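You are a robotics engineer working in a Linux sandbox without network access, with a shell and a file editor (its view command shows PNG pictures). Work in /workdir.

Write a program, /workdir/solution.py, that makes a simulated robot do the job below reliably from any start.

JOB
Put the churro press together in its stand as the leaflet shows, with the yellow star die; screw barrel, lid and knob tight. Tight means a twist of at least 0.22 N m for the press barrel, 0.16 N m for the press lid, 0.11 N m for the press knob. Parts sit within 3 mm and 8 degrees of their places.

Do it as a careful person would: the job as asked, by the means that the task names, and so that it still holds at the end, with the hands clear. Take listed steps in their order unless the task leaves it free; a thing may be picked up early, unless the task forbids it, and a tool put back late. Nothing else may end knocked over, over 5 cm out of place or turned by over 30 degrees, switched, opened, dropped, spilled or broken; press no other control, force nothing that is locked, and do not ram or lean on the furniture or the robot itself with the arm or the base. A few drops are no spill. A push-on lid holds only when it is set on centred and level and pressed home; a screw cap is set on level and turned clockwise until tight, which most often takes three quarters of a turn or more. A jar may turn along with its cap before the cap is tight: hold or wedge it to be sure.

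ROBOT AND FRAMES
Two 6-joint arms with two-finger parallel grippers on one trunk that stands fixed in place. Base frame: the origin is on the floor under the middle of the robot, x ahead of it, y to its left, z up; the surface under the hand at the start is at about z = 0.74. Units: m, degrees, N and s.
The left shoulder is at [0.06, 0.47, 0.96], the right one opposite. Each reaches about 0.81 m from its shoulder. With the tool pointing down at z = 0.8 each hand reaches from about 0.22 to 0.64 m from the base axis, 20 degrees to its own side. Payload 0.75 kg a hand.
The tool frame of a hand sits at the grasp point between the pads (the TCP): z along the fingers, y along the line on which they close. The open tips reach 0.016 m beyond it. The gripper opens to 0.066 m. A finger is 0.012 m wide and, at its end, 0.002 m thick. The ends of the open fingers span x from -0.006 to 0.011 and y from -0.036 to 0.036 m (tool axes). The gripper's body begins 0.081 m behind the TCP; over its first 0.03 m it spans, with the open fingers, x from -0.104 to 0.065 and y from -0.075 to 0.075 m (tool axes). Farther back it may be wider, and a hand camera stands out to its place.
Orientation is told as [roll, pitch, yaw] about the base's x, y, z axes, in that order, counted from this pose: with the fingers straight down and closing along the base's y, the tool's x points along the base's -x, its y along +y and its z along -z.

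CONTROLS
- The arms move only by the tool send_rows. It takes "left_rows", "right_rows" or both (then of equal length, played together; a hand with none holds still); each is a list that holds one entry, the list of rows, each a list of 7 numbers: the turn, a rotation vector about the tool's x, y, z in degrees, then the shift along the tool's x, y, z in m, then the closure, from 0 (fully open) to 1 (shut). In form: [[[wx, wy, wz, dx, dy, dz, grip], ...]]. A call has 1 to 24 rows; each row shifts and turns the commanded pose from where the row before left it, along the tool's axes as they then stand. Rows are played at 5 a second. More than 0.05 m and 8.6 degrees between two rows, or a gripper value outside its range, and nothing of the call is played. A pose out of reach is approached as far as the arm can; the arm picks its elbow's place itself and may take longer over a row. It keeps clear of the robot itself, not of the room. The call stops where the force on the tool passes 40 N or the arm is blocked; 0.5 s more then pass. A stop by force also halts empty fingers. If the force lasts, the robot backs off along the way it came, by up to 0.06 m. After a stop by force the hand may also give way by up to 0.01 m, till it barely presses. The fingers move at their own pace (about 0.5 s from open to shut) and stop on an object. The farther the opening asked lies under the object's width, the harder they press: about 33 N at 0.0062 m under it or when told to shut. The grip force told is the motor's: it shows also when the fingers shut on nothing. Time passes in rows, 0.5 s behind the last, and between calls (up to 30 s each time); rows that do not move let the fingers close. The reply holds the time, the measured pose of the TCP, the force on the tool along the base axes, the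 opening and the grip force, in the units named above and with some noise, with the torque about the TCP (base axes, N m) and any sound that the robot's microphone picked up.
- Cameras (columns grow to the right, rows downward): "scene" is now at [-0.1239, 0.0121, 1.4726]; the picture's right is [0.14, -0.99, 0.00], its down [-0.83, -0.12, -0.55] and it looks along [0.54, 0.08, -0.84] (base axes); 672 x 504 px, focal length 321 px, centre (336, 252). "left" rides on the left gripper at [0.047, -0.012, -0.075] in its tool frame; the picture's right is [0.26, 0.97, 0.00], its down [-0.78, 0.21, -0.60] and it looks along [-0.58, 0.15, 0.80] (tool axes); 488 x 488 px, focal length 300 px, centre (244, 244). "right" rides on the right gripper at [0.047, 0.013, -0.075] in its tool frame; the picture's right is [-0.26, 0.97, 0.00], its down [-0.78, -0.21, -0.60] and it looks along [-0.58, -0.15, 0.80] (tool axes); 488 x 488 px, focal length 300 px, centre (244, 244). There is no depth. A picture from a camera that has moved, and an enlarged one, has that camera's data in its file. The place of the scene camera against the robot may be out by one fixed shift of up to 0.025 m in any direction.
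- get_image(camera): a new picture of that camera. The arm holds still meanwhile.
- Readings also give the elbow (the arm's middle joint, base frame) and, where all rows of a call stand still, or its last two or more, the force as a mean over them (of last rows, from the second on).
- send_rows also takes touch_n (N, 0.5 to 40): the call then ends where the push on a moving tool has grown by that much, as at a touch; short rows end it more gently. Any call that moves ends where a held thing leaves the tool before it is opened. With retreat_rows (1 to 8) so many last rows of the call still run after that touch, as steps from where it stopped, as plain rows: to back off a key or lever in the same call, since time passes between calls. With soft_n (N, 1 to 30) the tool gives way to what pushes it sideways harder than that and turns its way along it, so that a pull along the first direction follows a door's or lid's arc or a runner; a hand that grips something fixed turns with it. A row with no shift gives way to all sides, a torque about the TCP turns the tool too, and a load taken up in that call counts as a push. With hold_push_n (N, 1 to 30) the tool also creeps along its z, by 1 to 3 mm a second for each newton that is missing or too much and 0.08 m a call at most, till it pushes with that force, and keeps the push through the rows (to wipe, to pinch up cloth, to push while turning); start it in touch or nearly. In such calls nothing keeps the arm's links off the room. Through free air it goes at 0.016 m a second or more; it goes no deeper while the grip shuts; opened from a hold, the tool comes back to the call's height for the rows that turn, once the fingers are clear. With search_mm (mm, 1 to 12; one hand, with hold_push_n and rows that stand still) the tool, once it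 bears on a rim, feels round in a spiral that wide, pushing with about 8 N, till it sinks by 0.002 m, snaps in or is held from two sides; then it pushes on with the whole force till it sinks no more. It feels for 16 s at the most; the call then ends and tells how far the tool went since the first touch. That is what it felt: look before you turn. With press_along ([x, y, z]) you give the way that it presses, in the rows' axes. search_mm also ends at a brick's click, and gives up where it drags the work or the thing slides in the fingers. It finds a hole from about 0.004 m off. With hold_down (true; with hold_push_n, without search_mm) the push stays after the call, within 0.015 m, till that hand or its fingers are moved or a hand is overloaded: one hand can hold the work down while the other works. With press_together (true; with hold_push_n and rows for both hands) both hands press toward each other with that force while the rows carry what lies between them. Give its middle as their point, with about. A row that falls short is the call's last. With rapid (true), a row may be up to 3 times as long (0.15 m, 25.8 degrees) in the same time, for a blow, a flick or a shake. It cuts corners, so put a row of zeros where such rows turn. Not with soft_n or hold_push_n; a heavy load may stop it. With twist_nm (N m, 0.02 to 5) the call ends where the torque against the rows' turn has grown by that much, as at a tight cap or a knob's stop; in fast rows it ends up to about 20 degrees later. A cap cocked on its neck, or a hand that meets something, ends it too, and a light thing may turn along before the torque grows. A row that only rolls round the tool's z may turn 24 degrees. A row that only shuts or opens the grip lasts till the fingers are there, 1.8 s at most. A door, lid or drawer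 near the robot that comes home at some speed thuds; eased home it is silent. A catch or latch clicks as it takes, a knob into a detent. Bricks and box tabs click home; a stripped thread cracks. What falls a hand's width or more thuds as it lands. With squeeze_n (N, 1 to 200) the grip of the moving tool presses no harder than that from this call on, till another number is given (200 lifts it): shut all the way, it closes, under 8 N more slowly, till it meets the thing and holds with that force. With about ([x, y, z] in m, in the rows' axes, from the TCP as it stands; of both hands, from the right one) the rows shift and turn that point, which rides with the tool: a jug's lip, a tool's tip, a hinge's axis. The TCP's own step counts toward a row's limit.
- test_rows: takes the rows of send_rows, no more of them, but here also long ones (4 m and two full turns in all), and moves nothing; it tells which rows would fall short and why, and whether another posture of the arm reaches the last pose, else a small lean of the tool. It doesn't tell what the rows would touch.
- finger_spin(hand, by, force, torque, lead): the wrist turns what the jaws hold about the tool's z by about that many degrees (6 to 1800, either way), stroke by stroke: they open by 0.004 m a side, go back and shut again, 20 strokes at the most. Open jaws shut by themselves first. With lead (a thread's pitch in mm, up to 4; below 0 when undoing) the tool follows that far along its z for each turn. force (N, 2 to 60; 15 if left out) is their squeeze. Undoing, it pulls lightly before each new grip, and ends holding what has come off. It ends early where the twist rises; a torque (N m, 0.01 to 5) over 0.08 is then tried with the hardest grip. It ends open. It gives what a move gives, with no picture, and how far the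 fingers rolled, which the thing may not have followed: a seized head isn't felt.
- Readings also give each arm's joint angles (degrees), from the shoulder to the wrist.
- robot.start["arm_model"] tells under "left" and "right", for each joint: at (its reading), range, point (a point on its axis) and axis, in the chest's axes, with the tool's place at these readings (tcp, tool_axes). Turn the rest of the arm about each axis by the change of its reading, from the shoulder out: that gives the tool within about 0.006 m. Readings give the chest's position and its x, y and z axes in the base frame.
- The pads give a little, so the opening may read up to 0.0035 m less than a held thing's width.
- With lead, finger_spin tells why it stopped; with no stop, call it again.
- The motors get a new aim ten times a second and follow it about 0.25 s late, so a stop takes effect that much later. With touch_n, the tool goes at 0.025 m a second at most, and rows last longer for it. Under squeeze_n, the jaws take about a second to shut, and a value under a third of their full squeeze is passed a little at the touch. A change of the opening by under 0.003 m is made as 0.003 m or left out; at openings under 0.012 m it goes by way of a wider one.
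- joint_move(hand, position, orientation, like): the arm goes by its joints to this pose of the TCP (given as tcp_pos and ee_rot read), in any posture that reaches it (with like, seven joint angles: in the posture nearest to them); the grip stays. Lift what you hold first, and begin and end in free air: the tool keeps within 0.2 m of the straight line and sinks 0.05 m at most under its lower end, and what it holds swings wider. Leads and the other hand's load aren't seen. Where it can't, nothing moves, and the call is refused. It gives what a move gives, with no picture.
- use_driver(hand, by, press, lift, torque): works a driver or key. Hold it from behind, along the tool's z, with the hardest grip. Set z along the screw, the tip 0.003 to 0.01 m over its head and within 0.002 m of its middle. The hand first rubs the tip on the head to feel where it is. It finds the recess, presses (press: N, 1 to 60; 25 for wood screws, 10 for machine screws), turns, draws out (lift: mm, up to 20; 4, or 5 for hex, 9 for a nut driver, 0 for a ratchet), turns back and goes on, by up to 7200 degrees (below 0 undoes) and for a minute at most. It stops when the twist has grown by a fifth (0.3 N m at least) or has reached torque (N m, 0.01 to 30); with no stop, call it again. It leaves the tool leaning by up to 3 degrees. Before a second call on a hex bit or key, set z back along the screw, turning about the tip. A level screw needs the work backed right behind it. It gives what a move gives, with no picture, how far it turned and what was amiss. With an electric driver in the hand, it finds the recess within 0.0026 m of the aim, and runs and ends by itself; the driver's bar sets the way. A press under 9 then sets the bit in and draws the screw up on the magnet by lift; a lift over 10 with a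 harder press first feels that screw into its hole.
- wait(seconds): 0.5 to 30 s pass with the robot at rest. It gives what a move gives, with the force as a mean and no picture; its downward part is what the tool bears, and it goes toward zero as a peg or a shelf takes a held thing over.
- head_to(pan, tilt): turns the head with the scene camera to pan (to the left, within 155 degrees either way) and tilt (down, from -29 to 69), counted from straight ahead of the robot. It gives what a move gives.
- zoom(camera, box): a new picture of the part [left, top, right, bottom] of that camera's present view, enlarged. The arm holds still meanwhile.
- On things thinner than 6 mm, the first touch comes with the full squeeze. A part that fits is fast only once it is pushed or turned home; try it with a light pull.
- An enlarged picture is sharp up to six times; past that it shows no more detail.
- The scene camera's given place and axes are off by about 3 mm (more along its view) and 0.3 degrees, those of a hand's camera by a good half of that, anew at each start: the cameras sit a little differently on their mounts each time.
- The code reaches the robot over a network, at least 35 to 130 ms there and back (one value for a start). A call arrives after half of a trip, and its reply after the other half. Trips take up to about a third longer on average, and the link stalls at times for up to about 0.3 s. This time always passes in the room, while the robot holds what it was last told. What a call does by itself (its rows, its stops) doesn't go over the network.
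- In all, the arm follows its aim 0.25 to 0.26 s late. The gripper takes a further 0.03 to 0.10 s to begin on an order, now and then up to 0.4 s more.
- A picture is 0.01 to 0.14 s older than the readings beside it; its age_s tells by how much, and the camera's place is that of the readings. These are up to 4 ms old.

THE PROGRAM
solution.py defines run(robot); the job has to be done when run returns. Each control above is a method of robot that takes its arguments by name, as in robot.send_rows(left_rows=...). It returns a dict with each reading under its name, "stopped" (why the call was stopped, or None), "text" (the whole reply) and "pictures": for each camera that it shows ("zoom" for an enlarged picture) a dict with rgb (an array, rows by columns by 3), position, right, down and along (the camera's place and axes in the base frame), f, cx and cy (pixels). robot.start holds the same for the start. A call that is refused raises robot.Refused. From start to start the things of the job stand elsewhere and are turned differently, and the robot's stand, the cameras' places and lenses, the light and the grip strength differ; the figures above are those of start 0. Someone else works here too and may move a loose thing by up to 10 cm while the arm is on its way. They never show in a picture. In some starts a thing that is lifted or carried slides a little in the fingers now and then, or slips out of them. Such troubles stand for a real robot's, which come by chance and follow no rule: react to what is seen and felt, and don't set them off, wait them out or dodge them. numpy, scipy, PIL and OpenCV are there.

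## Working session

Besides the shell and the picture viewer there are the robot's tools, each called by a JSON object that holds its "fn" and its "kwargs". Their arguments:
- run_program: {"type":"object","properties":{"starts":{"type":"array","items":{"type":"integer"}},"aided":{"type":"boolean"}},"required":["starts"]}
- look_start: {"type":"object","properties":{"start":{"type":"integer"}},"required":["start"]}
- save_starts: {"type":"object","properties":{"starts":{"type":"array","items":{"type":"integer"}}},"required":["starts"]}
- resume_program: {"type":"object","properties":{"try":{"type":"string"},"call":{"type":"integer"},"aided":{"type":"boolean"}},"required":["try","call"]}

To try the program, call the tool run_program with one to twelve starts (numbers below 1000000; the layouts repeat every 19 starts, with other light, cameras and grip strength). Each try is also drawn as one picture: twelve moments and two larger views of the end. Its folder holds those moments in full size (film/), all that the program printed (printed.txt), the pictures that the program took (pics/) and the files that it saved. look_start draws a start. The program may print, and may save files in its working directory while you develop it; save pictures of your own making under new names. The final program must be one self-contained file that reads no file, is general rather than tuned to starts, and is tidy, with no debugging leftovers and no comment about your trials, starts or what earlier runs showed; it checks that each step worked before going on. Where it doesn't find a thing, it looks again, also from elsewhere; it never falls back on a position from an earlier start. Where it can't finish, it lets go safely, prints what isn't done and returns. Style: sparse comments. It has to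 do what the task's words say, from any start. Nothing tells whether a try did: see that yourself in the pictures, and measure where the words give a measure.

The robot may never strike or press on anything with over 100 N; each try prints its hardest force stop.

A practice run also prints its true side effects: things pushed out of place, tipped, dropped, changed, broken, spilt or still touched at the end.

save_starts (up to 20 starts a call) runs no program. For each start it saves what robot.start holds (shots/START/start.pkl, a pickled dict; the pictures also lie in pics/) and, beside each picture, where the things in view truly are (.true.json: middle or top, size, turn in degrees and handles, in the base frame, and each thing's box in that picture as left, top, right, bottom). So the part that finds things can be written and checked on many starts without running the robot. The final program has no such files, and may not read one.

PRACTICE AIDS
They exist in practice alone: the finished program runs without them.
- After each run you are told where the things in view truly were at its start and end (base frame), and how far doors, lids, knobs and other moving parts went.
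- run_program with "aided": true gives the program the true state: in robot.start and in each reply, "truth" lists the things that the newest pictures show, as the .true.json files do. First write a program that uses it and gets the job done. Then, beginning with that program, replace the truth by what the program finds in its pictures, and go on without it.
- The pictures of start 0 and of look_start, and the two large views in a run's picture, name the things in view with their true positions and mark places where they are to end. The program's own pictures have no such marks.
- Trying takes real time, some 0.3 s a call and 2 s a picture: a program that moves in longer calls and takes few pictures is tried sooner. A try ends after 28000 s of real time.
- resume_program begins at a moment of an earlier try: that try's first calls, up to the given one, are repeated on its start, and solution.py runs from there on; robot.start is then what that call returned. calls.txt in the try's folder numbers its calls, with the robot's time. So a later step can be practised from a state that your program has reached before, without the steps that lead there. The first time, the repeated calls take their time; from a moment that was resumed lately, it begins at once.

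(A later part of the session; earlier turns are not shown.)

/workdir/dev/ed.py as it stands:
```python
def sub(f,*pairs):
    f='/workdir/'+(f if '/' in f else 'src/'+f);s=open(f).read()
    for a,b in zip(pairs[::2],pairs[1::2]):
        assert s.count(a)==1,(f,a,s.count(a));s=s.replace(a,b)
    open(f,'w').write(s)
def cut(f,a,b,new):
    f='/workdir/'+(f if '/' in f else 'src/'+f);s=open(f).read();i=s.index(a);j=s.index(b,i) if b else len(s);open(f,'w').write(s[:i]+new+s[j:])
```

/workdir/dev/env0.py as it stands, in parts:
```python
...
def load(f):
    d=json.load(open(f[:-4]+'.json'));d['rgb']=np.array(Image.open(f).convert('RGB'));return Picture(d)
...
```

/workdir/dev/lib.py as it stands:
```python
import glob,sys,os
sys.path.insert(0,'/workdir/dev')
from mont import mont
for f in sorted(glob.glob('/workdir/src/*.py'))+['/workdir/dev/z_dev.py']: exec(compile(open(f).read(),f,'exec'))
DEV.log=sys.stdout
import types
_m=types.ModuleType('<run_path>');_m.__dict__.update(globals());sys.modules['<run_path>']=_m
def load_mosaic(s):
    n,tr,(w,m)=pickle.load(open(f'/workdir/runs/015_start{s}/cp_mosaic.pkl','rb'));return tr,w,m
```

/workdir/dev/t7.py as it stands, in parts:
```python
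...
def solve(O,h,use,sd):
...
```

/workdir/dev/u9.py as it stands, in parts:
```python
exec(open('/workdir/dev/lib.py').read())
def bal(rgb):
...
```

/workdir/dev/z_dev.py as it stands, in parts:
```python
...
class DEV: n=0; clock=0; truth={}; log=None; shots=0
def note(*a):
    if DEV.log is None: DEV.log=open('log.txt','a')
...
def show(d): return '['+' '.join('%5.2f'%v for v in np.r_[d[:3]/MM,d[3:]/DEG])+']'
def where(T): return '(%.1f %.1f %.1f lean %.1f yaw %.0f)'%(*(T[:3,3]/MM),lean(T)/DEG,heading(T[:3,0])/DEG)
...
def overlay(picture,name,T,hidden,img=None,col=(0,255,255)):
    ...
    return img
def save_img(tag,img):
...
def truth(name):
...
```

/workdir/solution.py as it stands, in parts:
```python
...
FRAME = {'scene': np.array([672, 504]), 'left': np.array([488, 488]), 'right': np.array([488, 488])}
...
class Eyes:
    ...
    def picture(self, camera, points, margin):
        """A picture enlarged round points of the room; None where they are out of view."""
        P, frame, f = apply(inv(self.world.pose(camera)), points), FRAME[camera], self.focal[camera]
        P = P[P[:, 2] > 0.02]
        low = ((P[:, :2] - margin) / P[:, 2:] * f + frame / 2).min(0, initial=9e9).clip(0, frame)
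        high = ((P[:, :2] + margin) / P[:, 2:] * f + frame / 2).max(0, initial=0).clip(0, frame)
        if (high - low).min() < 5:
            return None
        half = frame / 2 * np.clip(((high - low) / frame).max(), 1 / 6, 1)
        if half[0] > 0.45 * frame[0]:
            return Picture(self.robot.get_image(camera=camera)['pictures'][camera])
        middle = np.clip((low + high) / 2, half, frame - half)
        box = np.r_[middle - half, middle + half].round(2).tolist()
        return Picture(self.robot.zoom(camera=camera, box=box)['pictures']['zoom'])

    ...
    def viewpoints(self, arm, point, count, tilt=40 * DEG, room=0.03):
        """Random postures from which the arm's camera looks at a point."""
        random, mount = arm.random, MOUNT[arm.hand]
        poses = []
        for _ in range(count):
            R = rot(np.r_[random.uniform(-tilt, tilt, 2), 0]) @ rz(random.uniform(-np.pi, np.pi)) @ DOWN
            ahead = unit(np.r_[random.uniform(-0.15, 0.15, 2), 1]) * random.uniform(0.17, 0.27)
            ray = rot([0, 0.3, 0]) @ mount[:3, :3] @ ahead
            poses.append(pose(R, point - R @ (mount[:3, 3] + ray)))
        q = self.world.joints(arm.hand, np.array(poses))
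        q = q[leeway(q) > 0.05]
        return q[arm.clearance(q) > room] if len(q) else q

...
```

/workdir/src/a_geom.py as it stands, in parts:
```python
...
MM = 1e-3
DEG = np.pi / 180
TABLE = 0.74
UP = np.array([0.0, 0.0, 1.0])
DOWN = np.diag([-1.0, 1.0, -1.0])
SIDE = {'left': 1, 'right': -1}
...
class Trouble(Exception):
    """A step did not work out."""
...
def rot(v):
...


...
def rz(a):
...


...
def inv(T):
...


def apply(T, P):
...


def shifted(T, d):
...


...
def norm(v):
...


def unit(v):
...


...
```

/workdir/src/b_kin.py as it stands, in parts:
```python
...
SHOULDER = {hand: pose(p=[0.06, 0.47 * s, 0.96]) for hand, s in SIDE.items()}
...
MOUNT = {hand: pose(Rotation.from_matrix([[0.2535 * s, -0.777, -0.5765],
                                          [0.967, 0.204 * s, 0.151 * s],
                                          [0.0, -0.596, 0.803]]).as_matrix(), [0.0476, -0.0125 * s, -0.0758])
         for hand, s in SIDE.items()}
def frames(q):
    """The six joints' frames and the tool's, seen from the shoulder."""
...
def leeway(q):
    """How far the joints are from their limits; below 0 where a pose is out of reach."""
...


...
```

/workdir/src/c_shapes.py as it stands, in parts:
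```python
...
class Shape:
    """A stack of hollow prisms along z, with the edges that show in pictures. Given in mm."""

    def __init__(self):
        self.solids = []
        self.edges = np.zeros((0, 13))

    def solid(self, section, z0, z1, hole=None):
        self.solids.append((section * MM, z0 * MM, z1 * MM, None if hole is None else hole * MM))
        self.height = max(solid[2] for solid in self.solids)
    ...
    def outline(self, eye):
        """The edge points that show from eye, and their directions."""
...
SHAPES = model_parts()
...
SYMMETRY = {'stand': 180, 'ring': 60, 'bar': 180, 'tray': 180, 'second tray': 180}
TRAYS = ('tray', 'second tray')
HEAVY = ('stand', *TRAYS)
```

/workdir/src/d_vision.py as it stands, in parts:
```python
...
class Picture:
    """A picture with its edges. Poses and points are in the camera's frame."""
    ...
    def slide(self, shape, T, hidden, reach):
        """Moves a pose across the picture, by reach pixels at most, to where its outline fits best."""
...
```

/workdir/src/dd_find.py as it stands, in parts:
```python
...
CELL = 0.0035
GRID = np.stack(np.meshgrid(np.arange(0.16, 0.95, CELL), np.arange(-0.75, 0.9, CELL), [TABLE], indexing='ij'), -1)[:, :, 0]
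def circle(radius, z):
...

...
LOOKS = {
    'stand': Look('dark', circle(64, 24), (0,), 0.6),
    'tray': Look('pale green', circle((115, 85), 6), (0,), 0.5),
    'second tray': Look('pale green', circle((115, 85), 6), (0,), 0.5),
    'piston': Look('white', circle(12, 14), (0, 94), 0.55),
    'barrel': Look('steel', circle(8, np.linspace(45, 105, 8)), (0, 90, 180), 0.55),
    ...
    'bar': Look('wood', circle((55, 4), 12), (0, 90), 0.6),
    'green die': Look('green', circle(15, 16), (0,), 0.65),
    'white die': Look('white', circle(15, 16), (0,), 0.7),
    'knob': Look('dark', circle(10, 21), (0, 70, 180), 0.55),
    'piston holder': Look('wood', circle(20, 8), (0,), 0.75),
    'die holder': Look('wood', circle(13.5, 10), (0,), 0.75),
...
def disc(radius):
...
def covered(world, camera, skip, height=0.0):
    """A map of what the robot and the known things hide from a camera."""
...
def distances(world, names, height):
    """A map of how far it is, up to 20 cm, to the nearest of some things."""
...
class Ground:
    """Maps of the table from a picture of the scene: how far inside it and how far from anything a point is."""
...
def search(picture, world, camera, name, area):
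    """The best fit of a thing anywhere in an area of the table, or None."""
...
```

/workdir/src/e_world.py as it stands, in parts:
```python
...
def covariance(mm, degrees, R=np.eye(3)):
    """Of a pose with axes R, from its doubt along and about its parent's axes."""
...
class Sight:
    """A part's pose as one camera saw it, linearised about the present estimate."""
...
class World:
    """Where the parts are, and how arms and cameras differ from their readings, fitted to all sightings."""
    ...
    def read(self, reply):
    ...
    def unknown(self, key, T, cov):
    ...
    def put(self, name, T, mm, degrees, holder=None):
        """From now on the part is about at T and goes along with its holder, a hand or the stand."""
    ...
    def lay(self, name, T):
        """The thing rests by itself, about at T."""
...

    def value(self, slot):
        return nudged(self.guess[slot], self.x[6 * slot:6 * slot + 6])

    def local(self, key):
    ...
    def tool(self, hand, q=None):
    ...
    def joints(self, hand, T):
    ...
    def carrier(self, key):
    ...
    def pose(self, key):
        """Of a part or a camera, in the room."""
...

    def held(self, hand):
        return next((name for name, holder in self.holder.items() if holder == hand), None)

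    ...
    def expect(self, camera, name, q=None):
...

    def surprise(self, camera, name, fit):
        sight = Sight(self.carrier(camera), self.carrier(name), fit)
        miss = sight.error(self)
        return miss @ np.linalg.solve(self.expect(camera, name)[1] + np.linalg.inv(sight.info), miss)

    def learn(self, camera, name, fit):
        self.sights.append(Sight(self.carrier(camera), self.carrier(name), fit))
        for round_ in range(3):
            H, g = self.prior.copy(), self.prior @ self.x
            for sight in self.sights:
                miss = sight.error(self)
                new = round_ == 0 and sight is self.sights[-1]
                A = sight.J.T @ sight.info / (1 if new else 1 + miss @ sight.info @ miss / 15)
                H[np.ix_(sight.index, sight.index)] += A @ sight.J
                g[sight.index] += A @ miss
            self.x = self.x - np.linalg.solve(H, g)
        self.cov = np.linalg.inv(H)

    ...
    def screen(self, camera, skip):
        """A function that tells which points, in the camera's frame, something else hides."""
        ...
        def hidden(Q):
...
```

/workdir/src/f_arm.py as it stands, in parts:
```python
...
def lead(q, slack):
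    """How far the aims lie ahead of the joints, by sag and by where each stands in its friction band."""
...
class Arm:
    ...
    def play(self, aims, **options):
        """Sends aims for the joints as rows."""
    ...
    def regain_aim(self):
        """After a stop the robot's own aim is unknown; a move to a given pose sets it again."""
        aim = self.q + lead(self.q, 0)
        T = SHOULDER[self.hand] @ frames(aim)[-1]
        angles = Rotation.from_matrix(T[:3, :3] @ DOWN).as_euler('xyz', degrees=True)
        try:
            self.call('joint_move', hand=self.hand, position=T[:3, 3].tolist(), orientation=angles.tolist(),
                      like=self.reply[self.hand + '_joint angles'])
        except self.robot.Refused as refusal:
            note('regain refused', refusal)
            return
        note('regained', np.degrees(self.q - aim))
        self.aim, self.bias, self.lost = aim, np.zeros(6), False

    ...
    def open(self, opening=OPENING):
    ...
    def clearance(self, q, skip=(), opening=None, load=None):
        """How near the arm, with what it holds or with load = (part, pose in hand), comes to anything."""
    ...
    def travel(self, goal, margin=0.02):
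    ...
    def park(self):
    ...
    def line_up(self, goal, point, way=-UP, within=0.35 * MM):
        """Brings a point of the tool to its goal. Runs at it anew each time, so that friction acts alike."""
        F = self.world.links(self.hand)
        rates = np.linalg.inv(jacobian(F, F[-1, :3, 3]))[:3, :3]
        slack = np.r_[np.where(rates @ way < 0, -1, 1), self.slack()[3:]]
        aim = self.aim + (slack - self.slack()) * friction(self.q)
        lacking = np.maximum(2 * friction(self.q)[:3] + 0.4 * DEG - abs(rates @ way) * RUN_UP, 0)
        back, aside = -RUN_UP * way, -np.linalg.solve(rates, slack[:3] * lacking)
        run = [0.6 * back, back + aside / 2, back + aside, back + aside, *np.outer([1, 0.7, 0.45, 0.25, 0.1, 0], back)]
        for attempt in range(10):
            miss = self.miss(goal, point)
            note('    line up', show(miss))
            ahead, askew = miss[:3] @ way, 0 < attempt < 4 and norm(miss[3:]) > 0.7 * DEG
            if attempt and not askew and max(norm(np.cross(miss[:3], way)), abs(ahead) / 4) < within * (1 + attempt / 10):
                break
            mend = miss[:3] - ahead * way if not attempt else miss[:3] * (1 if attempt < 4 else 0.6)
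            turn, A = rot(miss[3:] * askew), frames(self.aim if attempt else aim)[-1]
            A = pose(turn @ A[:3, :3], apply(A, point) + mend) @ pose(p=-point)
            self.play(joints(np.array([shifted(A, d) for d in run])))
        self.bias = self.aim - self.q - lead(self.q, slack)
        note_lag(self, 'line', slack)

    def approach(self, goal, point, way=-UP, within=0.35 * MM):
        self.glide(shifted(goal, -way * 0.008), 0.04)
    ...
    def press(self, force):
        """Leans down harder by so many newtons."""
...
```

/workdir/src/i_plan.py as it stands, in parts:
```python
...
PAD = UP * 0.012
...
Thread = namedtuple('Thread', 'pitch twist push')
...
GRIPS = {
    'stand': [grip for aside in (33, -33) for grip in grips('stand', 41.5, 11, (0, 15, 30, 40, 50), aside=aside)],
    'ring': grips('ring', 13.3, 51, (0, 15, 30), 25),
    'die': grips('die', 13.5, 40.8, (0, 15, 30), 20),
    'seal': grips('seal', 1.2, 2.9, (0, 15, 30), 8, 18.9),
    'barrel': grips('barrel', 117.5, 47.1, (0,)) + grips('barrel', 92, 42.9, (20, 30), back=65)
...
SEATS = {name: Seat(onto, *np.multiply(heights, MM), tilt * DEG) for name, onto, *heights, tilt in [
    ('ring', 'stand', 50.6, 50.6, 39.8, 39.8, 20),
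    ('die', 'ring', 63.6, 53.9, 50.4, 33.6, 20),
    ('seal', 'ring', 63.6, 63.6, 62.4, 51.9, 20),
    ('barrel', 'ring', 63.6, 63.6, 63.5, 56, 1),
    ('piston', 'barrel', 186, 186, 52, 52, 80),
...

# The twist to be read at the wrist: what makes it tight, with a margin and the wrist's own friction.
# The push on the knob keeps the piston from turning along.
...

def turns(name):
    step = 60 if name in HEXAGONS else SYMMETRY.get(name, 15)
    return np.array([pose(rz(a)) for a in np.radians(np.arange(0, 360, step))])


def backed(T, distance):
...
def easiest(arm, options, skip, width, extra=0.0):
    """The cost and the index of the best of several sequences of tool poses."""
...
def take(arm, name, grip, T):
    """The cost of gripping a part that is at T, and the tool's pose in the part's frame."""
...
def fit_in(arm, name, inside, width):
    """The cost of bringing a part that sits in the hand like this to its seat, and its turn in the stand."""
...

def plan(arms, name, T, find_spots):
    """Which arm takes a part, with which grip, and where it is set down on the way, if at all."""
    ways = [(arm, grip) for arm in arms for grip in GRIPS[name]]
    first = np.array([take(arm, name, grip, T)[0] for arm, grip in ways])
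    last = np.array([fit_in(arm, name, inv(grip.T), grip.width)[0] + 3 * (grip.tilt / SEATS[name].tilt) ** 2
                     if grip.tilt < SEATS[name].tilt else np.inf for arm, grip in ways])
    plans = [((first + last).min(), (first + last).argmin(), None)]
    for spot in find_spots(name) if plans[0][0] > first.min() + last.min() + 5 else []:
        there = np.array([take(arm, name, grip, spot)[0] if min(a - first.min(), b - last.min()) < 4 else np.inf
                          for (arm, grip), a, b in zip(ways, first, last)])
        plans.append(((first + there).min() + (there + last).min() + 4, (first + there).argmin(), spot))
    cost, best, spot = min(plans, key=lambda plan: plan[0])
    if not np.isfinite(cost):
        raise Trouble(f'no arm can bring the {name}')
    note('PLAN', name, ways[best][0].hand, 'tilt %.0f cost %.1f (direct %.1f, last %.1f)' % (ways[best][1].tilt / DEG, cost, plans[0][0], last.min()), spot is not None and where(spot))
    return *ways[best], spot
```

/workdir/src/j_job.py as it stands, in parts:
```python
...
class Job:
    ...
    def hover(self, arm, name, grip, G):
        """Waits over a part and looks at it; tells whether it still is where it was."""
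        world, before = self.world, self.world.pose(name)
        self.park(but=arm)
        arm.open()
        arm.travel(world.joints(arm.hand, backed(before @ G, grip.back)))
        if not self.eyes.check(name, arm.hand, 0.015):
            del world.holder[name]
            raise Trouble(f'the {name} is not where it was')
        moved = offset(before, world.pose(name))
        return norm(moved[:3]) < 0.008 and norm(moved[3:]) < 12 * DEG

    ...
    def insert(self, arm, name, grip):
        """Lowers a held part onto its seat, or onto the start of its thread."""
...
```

```bash
cd /workdir && cp -r src dev/src_old3 && cat > src/g_eyes.py <<'E'
# ----------------------------------------------------------------- looking

# How far, in mm and degrees, a thing may have shifted unseen.
PLAY = {'hand': ([3, 0.6, 3], [1, 6, 1]), 'stand': ([1, 1, 2], [1.5, 1.5, 8]), 'flat': ([5, 5, 0.1], [0.05, 0.05, 6]),
        'loose': (4, 6)}
LANDMARKS = ('stand', 'ring', 'die', 'green die', 'white die', 'lid', 'bar')


class Eyes:
    def __init__(self, robot, world):
        self.robot, self.world, self.ground = robot, world, None
        self.focal = {camera: data['f'] for camera, data in robot.start['pictures'].items()}
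        self.sightings = dict.fromkeys(SIDE, 0)

    def face_table(self):
        self.robot.head_to(pan=5, tilt=52)
        self.robot.wait(seconds=0.5)
        data = self.robot.get_image(camera='scene')['pictures']['scene']
        R = Rotation.from_matrix(np.stack([data['right'], data['down'], data['along']], 1)).as_matrix()
        self.world.unknown('scene', pose(R, data['position']), covariance(12, 0.35))

    def zoom(self, camera, low, high):
        return self.robot.zoom(camera=camera, box=np.r_[low, high].round(2).tolist())['pictures']['zoom']

    def mosaic(self, camera):
        """A wide picture pieced together from enlarged ones."""
        corner, factor, columns = ((84, 120), 4, 3) if camera == 'scene' else ((0, 0), 2, 2)
        size = FRAME[camera] / factor
        tiles = [[self.zoom(camera, corner + size * (i, j), corner + size * (i + 1, j + 1)) for i in range(columns)]
                 for j in range(2)]
        return Picture(dict(tiles[0][0], rgb=np.vstack([np.hstack([tile['rgb'] for tile in row]) for row in tiles])))

    def close_up(self, camera, points, margin):
        """A picture enlarged round points of the room; None where they are out of view."""
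        P, frame, f = apply(inv(self.world.pose(camera)), points), FRAME[camera], self.focal[camera]
        P = P[P[:, 2] > 0.02]
        low = ((P[:, :2] - margin) / P[:, 2:] * f + frame / 2).min(0, initial=9e9).clip(0, frame)
        high = ((P[:, :2] + margin) / P[:, 2:] * f + frame / 2).max(0, initial=0).clip(0, frame)
        if (high - low).min() < 5:
            return None
        half = frame / 2 * np.clip(((high - low) / frame).max(), 1 / 6, 1)
        if half[0] > 0.45 * frame[0]:
            return Picture(self.robot.get_image(camera=camera)['pictures'][camera])
        middle = np.clip((low + high) / 2, half, frame - half)
        return Picture(self.zoom(camera, middle - half, middle + half))

    def check(self, name, camera, reach=0.006, picture=None):
        """Tells whether a thing is within reach of where it should be (None if hidden), and learns from it."""
        world, shape, holder = self.world, SHAPES[name], self.world.holder[name]
        (T, cov), hidden = world.expect(camera, name), world.screen(camera, [name])
        edges = shape.outline(inv(T)[:3, 3])[0]
        edges = edges[~hidden(apply(T, edges))]
        reach += 2 * np.sqrt(np.trace(cov[:3, :3]))
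        picture = len(edges) > 20 and (picture or self.close_up(camera, apply(world.pose(name), edges), reach))
        if not picture:
            note('  hidden', name, camera)
            return None
        mm, degrees = PLAY['hand' if holder in SIDE else holder or ('flat' if name in HEAVY else 'loose')]
        fit = picture.fit(shape, T, hidden, 2 * cov + covariance(0.6, 0.3))
        if fit.score < 0.88 or world.surprise(camera, name, fit) > 20:
            slid = picture.slide(shape, T, hidden, int(min(reach * picture.f / norm(apply(T, edges)).mean(), 200)))
            for share in (0.1, 1):
                other = picture.fit(shape, slid, hidden, 2 * cov + covariance(0.6, 0.3)
                                    + share * covariance(mm, degrees, world.local(name)[:3, :3]))
                fit = other if other.score > fit.score + 0.03 else fit
        note_fit(world, picture, camera, name, T, fit, hidden)
        if fit.score < LOOKS[name].score:
            return None if fit.share < 0.3 else False
        if world.surprise(camera, name, fit) > 50:
            if holder:
                world.put(name, world.pose(camera) @ fit.T, mm, degrees, holder)
            else:
                world.lay(name, world.pose(camera) @ fit.T)
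        world.learn(camera, name, fit)
        return True

    def find(self, name, camera, picture):
        area = self.ground.open | (camera != 'scene') & (GRID[..., 0] < 0.25)
        fit = search(picture, self.world, camera, name, area)
        if fit:
            self.world.lay(name, self.world.pose(camera) @ fit.T)
            self.world.learn(camera, name, fit)
        note('FIND', name, camera, fit and '%.2f %s' % (fit.score, where(self.world.pose(name))), truth(name))
        return bool(fit)

    def survey(self):
        """Looks over the whole table: forgets the things that have gone and seeks all that are missing."""
        world, picture = self.world, self.mosaic('scene')
        for name in world.loose():
            if self.check(name, 'scene', 0.004, picture) is False:
                del world.holder[name]
        for group in (HEAVY, [name for name in LOOKS if name not in HEAVY]):
            self.ground = Ground(picture, world)
            for name in group:
                if name not in world.holder:
                    self.find(name, 'scene', picture)
        self.ground = Ground(picture, world)
        world.keep_out = world.keep_out or self.ground.bulks
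        note_survey(world, picture)

    def viewpoints(self, arm, point, distances, room):
        """Random postures from which the arm's camera looks at a point."""
        random, mount, poses = arm.random, MOUNT[arm.hand], []
        for _ in range(200):
            R = rot(np.r_[random.uniform(-0.7, 0.7, 2), 0]) @ rz(random.uniform(-np.pi, np.pi)) @ DOWN
            ahead = unit(np.r_[random.uniform(-0.15, 0.15, 2), 1]) * random.uniform(*distances)
            ray = rot([0, 0.3, 0]) @ mount[:3, :3] @ ahead
            poses.append(pose(R, point - R @ (mount[:3, 3] + ray)))
        q = self.world.joints(arm.hand, np.array(poses))
        return q[(leeway(q) > 0.05) & (q[:, 2] > 50 * DEG) & (arm.clearance(q) > room)]

    def calibrate(self, arm):
        """Looks at things from the postures that tell most about how the arm differs from its readings."""
        world, floor = self.world, covariance(0.25, 0.25)
        views = [(name, q) for name in LANDMARKS if name in world.holder and self.sightings[arm.hand] < 10
                 for q in self.viewpoints(arm, world.pose(name)[:3, 3], (0.17, 0.27), 0.045)[:40]]

        def worth(view):
            cov = world.expect(arm.hand, *view)[1][:5, :5]
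            gain = np.linalg.slogdet(np.eye(5) + np.linalg.solve(floor[:5, :5], cov))[1]
            return gain - 0.4 * abs(view[1] - arm.q).max()

        while views and self.sightings[arm.hand] < 10:
            name, q = views.pop(int(np.argmax([worth(view) for view in views])))
            arm.travel(q, 0.04)
            if self.check(name, arm.hand):
                self.sightings[arm.hand] += 1
            elif self.check(name, 'scene') is False:
                raise Trouble(f'the {name} is not where it was')

    def hunt(self, arms, name):
        """Seeks a thing with the hands' cameras, from high up, first where the head sees least."""
        world = self.world
        unseen = self.ground.open * (0.1 + covered(world, 'scene', TRAYS)) * (GRID[..., 0] < 0.62)
        if name in world.slot:
            unseen = unseen + (norm(GRID - world.pose(name)[:3, 3] * [1, 1, 0] - UP * TABLE) < 0.1)
        for _ in range(10):
            point = GRID.reshape(-1, 3)[ndimage.uniform_filter(unseen, int(0.2 / CELL)).argmax()]
            unseen = unseen * (norm(GRID - point) > 0.13)
            arm, idle = sorted(arms, key=lambda arm: -SIDE[arm.hand] * point[1])
            idle.park()
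            q = self.viewpoints(arm, point, (0.32, 0.42), 0.045)
            T = world.tool(arm.hand, q) @ MOUNT[arm.hand]
            steep = unit(T[:, :3, 3] - point - [0.1, 0, 0])[:, 2] * (T[:, 2, 3] > TABLE + 0.33)
            if steep.any():
                arm.travel(q[steep.argmax()], 0.04)
                if self.find(name, arm.hand, self.mosaic(arm.hand)):
                    return
        raise Trouble(f'the {name} is nowhere to be seen')


E
cat > /tmp/e.py <<'E'
import sys;sys.path.insert(0,'/workdir/dev')
from ed import *
sub('e_world.py',"""    def held(self, hand):
""","""    def loose(self):
        return [name for name, holder in self.holder.items() if holder is None]

    def held(self, hand):
""","""    def surprise(self, camera, name, fit):
        sight = Sight(self.carrier(camera), self.carrier(name), fit)
""","""    def sight(self, camera, name, fit):
        rough = fit._replace(info=fit.info / 500)
        return Sight(self.carrier(camera), self.carrier(name), rough if name in ROUGH else fit)

    def surprise(self, camera, name, fit):
        sight = self.sight(camera, name, fit)
""","self.sights.append(Sight(self.carrier(camera), self.carrier(name), fit))","self.sights.append(self.sight(camera, name, fit))",
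"""    def value(self, slot):""","""    def forget(self, name):
        self.put(name, self.pose(name), 50, 30)
        del self.holder[name]

    def value(self, slot):""")
sub('g_eyes.py',"del world.holder[name]","world.forget(name)")
sub('c_shapes.py',"HEAVY = ('stand', *TRAYS)","HEAVY = ('stand', *TRAYS)\nROUGH = ('piston holder', 'die holder', *TRAYS)")
sub('dd_find.py',"circle(20, 8), (0,), 0.75","circle(20, 8), (0,), 0.65")
cut('f_arm.py',"        for attempt in range(10):\n            miss = self.miss","        self.bias = self.aim - self.q - lead(self.q, slack)",'''        for attempt in range(10):
            miss = self.miss(goal, point)
            note('    line up', show(miss))
            ahead, askew = miss[:3] @ way, 0 < attempt < 4 and norm(miss[3:]) > 0.7 * DEG
            off = max(norm(np.cross(miss[:3], way)), abs(ahead) / 2 - 0.3 * MM)
            if attempt and not askew and off < within * (1 + attempt / 10):
                break
            if attempt > 2 and ahead > 0.004:
                raise Trouble(f'something is in the way of the {self.hand} hand')
            mend = miss[:3] * (0.55 if attempt > 1 and off < 1.5 * MM else 1) - ahead * way * (attempt == 0)
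            turn, A = rot(miss[3:] * askew), frames(self.aim if attempt else aim)[-1]
            A = pose(turn @ A[:3, :3], apply(A, point) + mend) @ pose(p=-point)
            self.play(joints(np.array([shifted(A, d) for d in run])))
''')
cut('i_plan.py',"# The twist to be read","def turns",'''# The twist is what makes it tight, with a margin. The push on the knob keeps the piston from turning along.
THREADS = {'barrel': Thread(2.5 * MM, 0.42, 0), 'lid': Thread(2.5 * MM, 0.3, 0), 'knob': Thread(MM, 0.14, 15)}


''')
cut('i_plan.py',"def plan(",None,'''def plan(arms, name, T, spots):
    """Which arm takes a part, with which grip, and on which spot it is set down on the way, if at all."""
    ways = [(arm, grip) for arm in arms for grip in GRIPS[name]]
    first = np.array([take(arm, name, grip, T)[0] for arm, grip in ways])
    last = np.array([fit_in(arm, name, inv(grip.T), grip.width)[0] + 3 * (grip.tilt / SEATS[name].tilt) ** 2
                     if grip.tilt < SEATS[name].tilt else np.inf for arm, grip in ways])
    plans = [((first + last).min(), (first + last).argmin(), None)]
    for spot in spots if plans[0][0] > first.min() + last.min() + 5 else []:
        there = np.array([take(arm, name, grip, spot)[0] if a < first.min() + 6 or b < last.min() + 4 else np.inf
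                          for (arm, grip), a, b in zip(ways, first, last)])
        plans.append(((first + there).min() + (there + last).min() + 4, (first + there).argmin(), spot))
    cost, best, spot = min(plans, key=lambda plan: plan[0])
    note('PLAN', name, ways[best][0].hand, 'tilt %.0f cost %.1f (direct %.1f, first %.1f last %.1f)' % (ways[best][1].tilt / DEG, cost, plans[0][0], first.min(), last.min()), spot is not None and where(spot))
    if not np.isfinite(cost):
        raise Trouble(f'no arm can bring the {name}')
    return *ways[best], spot


def stretch(P):
    """How far points are from the left and from the right shoulder."""
    return np.array([norm(P[..., :2] - SHOULDER[hand][:2, 3]) for hand in SIDE])


def free_spots(world, ground, name):
    """Yields poses in which a part can stand on the table or a tray, first those that both arms reach best."""
    others = [other for other in world.loose() if other not in (name, *TRAYS)]
    on_tray = distances(world, set(TRAYS) & set(world.holder), 0.002) < 0
    radius = SHAPES[name].radius
    free = (ground.room > radius + 0.006) & (ground.inset > 0.05) & (distances(world, others, 0.01) > radius + 0.015)
    cost = np.where(free, stretch(GRID).max(0), np.inf)
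    for _ in range(25):
        cell = np.unravel_index(cost.argmin(), cost.shape)
        if not np.isfinite(cost[cell]):
            return
        cost[norm(GRID - GRID[cell]) < 0.035] = np.inf
        for yaw in range(0, SYMMETRY.get(name, 1), 30):
            yield pose(rz(yaw * DEG), GRID[cell] + UP * 0.006 * on_tray[cell])


def work_spot(world, ground):
    """The move that slides the stand, clear of the rest, to where a hand can work on top of the press."""
    S = world.pose('stand')
    others = distances(world, [name for name in world.loose() if name != 'stand'], 0.008)
    cells = np.stack(np.mgrid[-32:33, -32:33], -1) * CELL
    plate = (abs(cells @ S[:2, :2]) < 0.07).all(-1).astype(np.uint8)
    room = cv2.erode(others.astype(np.float32), plate)
    spots = GRID[(ground.inset > 0.06) & (room > 0.004) & (norm(GRID - S[:3, 3]) < 0.35)]
    way = S[:3, 3] + np.linspace(0, 1, 30)[:, None, None] * (spots - S[:3, 3])
    room = room[tuple(np.round((way - GRID[0, 0]) / CELL).astype(int).T[:2])]
    spots = np.vstack([S[:3, 3], spots[(room >= np.minimum(room[:, :1], 0.004) - MM).all(1)]])
    moves = spots - S[:3, 3]
    return moves[(np.maximum(stretch(spots).min(0), 0.43) + 0.05 * norm(moves) + 0.015 * moves.any(1)).argmin()]


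def towing(arms, move):
    """The arm, the grip and the tool's pose on the stand that suit a move best."""
    ways = []
    for arm in arms:
        S = arm.world.pose('stand')
        for grip in GRIPS['stand']:
            G = turns('stand') @ grip.T
            trailing = 1 - unit((S @ G @ [*PAD, 1] - S[:, 3])[:, :2]) @ unit(move[:2])
            poses = np.stack([S @ G, backed(S @ G, grip.back), shifted(S, move) @ G], 1)
            cost, best = easiest(arm, poses, ['stand'], grip.width, 2 * trailing + grip.tilt ** 2)
            ways.append((cost, arm, grip, G[best]))
    cost, *way = min(ways, key=lambda way: way[0])
    note('TOW', way[0].hand, 'tilt %.0f cost %.1f' % (way[1].tilt / DEG, cost), move / MM)
    if not np.isfinite(cost):
        raise Trouble('no arm can move the stand')
    return way


''')
E
python3 /tmp/e.py
cat >> dev/z_dev.py <<'E'
def note_survey(world,picture):
    img=picture.rgb.copy()
    for n in world.holder: overlay(picture,n,inv(world.pose('scene'))@world.pose(n),world.screen('scene',[n]),img)
    save_img('survey',img)
E
cat > dev/u11.py <<'E'
exec(open('/workdir/dev/lib.py').read())
import io
note_fit=lambda *a:0;note_survey=lambda *a:0
class R: pass
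for s in map(int,sys.argv[1:]):
    f='/tmp/sv%d.pkl'%s
    tr,w0,m=load_mosaic(s);r=R();r.start={'pictures':m};p=Picture(m['scene'])
    if os.path.exists(f): w,g=pickle.load(open(f,'rb'))
    else:
        w=World();w.q,w.opening=w0.q,w0.opening;d=m['scene'];DEV.log=io.StringIO()
        w.unknown('scene',pose(Rotation.from_matrix(np.stack([d['right'],d['down'],d['along']],1)).as_matrix(),d['position']),covariance(12,.35))
        e=Eyes(r,w);e.mosaic=lambda c:p;e.survey();g=e.ground;pickle.dump((w,g),open(f,'wb'));DEV.log=sys.stdout
    arms=[Arm(r,w,h) for h in SIDE];t=time.time()
    mv=work_spot(w,g);S=w.pose('stand');print('==',s,where(S),(S[:3,3]+mv)/MM,stretch(S[:3,3]+mv)/MM)
    if mv.any():
        towing(arms,mv);old=covered(w,'scene',[n for n in w.holder if n!='stand'])&(GRID[...,0]>.3)&(distances(w,TRAYS,.002)>0)&g.open
        g.room=ndimage.distance_transform_edt((g.room>0)|(cv2.dilate(old.astype(np.uint8),disc(.01))>0)&(distances(w,TRAYS,.002)>0))*CELL;w.lay('stand',shifted(S,mv))
    for n in SEATS:
        t=time.time()
        try: plan(arms,n,w.pose(n),free_spots(w,g,n))
        except Exception as x: print(n,'FAIL',repr(x))
        if time.time()-t>5: print('slow',time.time()-t)
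        w.put(n,shifted(w.pose('stand'),UP*SEATS[n].rest),1,1,'stand')
E
export OPENBLAS_NUM_THREADS=1; rm -f /tmp/sv*.pkl; (python3 dev/u11.py 3 0 5 6 7 > /tmp/o1 2>&1 &  python3 dev/u11.py 9 10 11 12 16 > /tmp/o2 2>&1; wait); cat /tmp/o1 /tmp/o2 | sed 's/^ *0 *0 //; s/PLAN //; s/ False//; s/lean 0.0 //'
```

```text
== 3 (339.4 -12.0 740.0 yaw -3) [293.  -46.5 740. ] [566.62 483.36]
TOW right tilt 0 cost 0.3 [-46.38 -34.52  -0.  ]
ring left tilt 0 cost 1.8 (direct 1.8, first 0.3 last 0.4)
die left tilt 0 cost 1.9 (direct 1.9, first 0.3 last 0.4)
seal left tilt 0 cost 1.3 (direct 1.3, first 0.4 last 0.4)
barrel right tilt 0 cost 0.3 (direct 0.3, first 0.1 last 0.2)
piston right tilt 15 cost 0.7 (direct 0.7, first 0.0 last 0.7)
lid right tilt 0 cost 1.7 (direct 1.7, first 0.4 last 1.1)
bar right tilt 0 cost 0.9 (direct 0.9, first 0.4 last 0.5)
knob right tilt 0 cost 1.4 (direct 1.4, first 0.3 last 1.1)
== 0 (506.6 69.1 740.0 yaw 67) [289.5 107.5 740. ] [429.04 621.43]
TOW left tilt 15 cost 0.5 [-217.1    38.41    0.  ]
ring left tilt 0 cost 0.7 (direct 0.7, first 0.3 last 0.4)
die left tilt 0 cost 0.9 (direct 0.9, first 0.4 last 0.4)
seal left tilt 0 cost 0.8 (direct 0.8, first 0.4 last 0.4)
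barrel right tilt 20 cost 4.5 (direct inf, first 0.1 last 0.2) (268.5 -1.0 740.0 yaw 0)
piston right tilt 45 cost 2.2 (direct 2.2, first 0.0 last 0.5)
lid right tilt 0 cost 5.8 (direct inf, first 0.4 last 0.6) (268.5 -8.0 740.0 yaw 0)
bar right tilt 40 cost 3.4 (direct 3.4, first 0.4 last 0.3)
knob right tilt 30 cost 6.2 (direct inf, first 0.4 last 0.4) (415.5 65.5 740.0 yaw 0)
== 5 (358.7 208.0 740.0 yaw 94) [358.74 208.03 740.  ] [397.34 740.93]
ring left tilt 0 cost 0.7 (direct 0.7, first 0.3 last 0.4)
die left tilt 0 cost 0.8 (direct 0.8, first 0.4 last 0.4)
seal left tilt 0 cost 0.8 (direct 0.8, first 0.4 last 0.4)
barrel left tilt 0 cost 0.3 (direct 0.3, first 0.1 last 0.2)
piston left tilt 30 cost 1.0 (direct 1.0, first 0.0 last 0.4)
lid right tilt 0 cost 6.4 (direct inf, first 0.4 last 0.6) (335.0 -18.5 746.0 yaw 0)
bar left tilt 0 cost 0.6 (direct 0.6, first 0.4 last 0.2)
knob right tilt 0 cost 5.7 (direct inf, first 0.3 last 0.5) (321.0 -4.5 746.0 yaw 0)
== 6 (524.8 68.5 740.0 yaw 96) [289.5  86.5 740. ] [446.93 601.97]
TOW left tilt 15 cost 1.2 [-235.32   17.99   -0.  ]
ring left tilt 0 cost 0.7 (direct 0.7, first 0.3 last 0.4)
die left tilt 0 cost 1.1 (direct 1.1, first 0.4 last 0.4)
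seal left tilt 0 cost 0.9 (direct 0.9, first 0.5 last 0.4)
barrel right tilt 30 cost 4.9 (direct inf, first 0.1 last 0.2) (401.5 69.0 740.0 yaw 0)
piston right tilt 45 cost 2.1 (direct 2.1, first 0.0 last 0.5)
lid right tilt 0 cost 6.0 (direct inf, first 0.4 last 0.6) (279.0 -29.0 740.0 yaw 0)
bar right tilt 30 cost 3.0 (direct 3.0, first 0.4 last 0.4)
knob right tilt 30 cost 6.3 (direct inf, first 0.3 last 0.5) (426.0 69.0 740.0 yaw 0)
== 7 (294.9 49.8 740.0 yaw 104) [286.  69. 740.] [460.3  584.46]
TOW left tilt 0 cost 0.2 [-8.93 19.18 -0.  ]
ring left tilt 0 cost 0.7 (direct 0.7, first 0.3 last 0.4)
die left tilt 0 cost 0.9 (direct 0.9, first 0.4 last 0.4)
seal left tilt 0 cost 0.8 (direct 0.8, first 0.4 last 0.4)
barrel right tilt 45 cost 6.1 (direct inf, first 1.1 last 0.2) (391.0 104.0 740.0 yaw 0)
piston right tilt 45 cost 1.9 (direct 1.9, first 0.0 last 0.5)
lid right tilt 30 cost 7.1 (direct inf, first 0.4 last 0.7) (436.5 69.0 740.0 yaw 0)
bar right tilt 30 cost 3.2 (direct 3.2, first 0.4 last 0.4)
knob right tilt 30 cost 6.6 (direct inf, first 0.4 last 0.6) (426.0 65.5 740.0 yaw 0)
== 9 (406.5 107.8 740.0 yaw 86) [328.  135.5 740. ] [428.62 662.16]
TOW left tilt 0 cost 0.2 [-78.45  27.67  -0.  ]
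ring left tilt 0 cost 0.7 (direct 0.7, first 0.3 last 0.4)
die left tilt 0 cost 1.0 (direct 1.0, first 0.4 last 0.4)
seal left tilt 0 cost 0.8 (direct 0.8, first 0.4 last 0.4)
barrel right tilt 60 cost 6.8 (direct inf, first 1.2 last 0.2) (268.5 -1.0 740.0 yaw 0)
piston right tilt 60 cost 3.3 (direct 3.3, first 0.0 last 0.5)
lid right tilt 0 cost 5.8 (direct inf, first 0.4 last 0.6) (268.5 -1.0 740.0 yaw 0)
bar right tilt 40 cost 4.8 (direct 4.8, first 0.4 last 0.3)
knob right tilt 0 cost 5.5 (direct inf, first 0.4 last 0.4) (268.5 -1.0 740.0 yaw 0)
== 10 (332.0 151.9 740.0 yaw 111) [331.96 151.89 740.  ] [418.51 678.76]
ring left tilt 0 cost 0.7 (direct 0.7, first 0.3 last 0.4)
die left tilt 0 cost 0.8 (direct 0.8, first 0.3 last 0.4)
seal left tilt 0 cost 0.8 (direct 0.8, first 0.4 last 0.4)
barrel right tilt 60 cost 7.3 (direct inf, first 1.1 last 0.2) (415.5 69.0 740.0 yaw 0)
piston left tilt 30 cost 1.0 (direct 1.0, first 0.0 last 0.5)
lid left tilt 30 cost 6.9 (direct inf, first 0.4 last 0.6) (447.0 209.0 740.0 yaw 0)
bar left tilt 40 cost inf (direct inf, first inf last 0.2)
bar FAIL Trouble('no arm can bring the bar')
knob right tilt 0 cost 5.8 (direct inf, first 0.3 last 0.4) (261.5 -39.5 746.0 yaw 0)
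== 11 (587.5 35.9 740.0 yaw 80) [338.5  93.5 740. ] [468.31 628.57]
TOW left tilt 50 cost 2.8 [-249.04   57.62    0.  ]
ring left tilt 0 cost 0.9 (direct 0.9, first 0.3 last 0.4)
die left tilt 0 cost 0.8 (direct 0.8, first 0.3 last 0.4)
seal left tilt 0 cost 0.8 (direct 0.8, first 0.4 last 0.4)
barrel right tilt 30 cost 5.9 (direct inf, first 0.2 last 0.2) (328.0 -15.0 740.0 yaw 0)
piston right tilt 45 cost 2.3 (direct 2.3, first 0.0 last 0.6)
lid right tilt 15 cost 6.6 (direct inf, first 0.4 last 0.7) (328.0 -18.5 740.0 yaw 0)
bar right tilt 40 cost 3.5 (direct 3.5, first 0.4 last 0.5)
knob right tilt 40 cost 10.0 (direct inf, first 0.3 last 0.7) (443.5 104.0 740.0 yaw 0)
== 12 (438.1 -12.1 740.0 yaw -179) [338.5 -60.5 740. ] [599.16 495.23]
TOW right tilt 15 cost 0.4 [-99.56 -48.44  -0.  ]
ring left tilt 15 cost 3.0 (direct 3.0, first 0.4 last 0.4)
die left tilt 15 cost 3.0 (direct 3.0, first 0.3 last 0.4)
seal left tilt 0 cost 2.8 (direct 2.8, first 0.4 last 0.4)
barrel right tilt 0 cost 3.0 (direct 3.0, first 0.3 last 0.3)
piston right tilt 15 cost 0.9 (direct 0.9, first 0.0 last 0.8)
lid right tilt 0 cost 1.8 (direct 1.8, first 0.4 last 1.4)
bar right tilt 15 cost 1.0 (direct 1.0, first 0.4 last 0.6)
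knob right tilt 0 cost 1.8 (direct 1.8, first 0.3 last 1.5)
== 16 (463.8 56.6 740.0 yaw 92) [286.  83. 740.] [448.16 597.4 ]
TOW left tilt 15 cost 0.4 [-177.77   26.39   -0.  ]
ring left tilt 0 cost 0.7 (direct 0.7, first 0.3 last 0.4)
die left tilt 0 cost 1.0 (direct 1.0, first 0.4 last 0.4)
seal left tilt 0 cost 0.8 (direct 0.8, first 0.4 last 0.4)
barrel right tilt 45 cost 6.1 (direct inf, first 1.0 last 0.2) (394.5 97.0 740.0 yaw 0)
piston right tilt 45 cost 2.1 (direct 2.1, first 0.0 last 0.5)
lid right tilt 0 cost 6.1 (direct inf, first 0.4 last 0.6) (279.0 -29.0 740.0 yaw 0)
bar right tilt 40 cost 5.3 (direct 5.3, first 0.4 last 0.4)
knob FAIL KeyError('knob')
```

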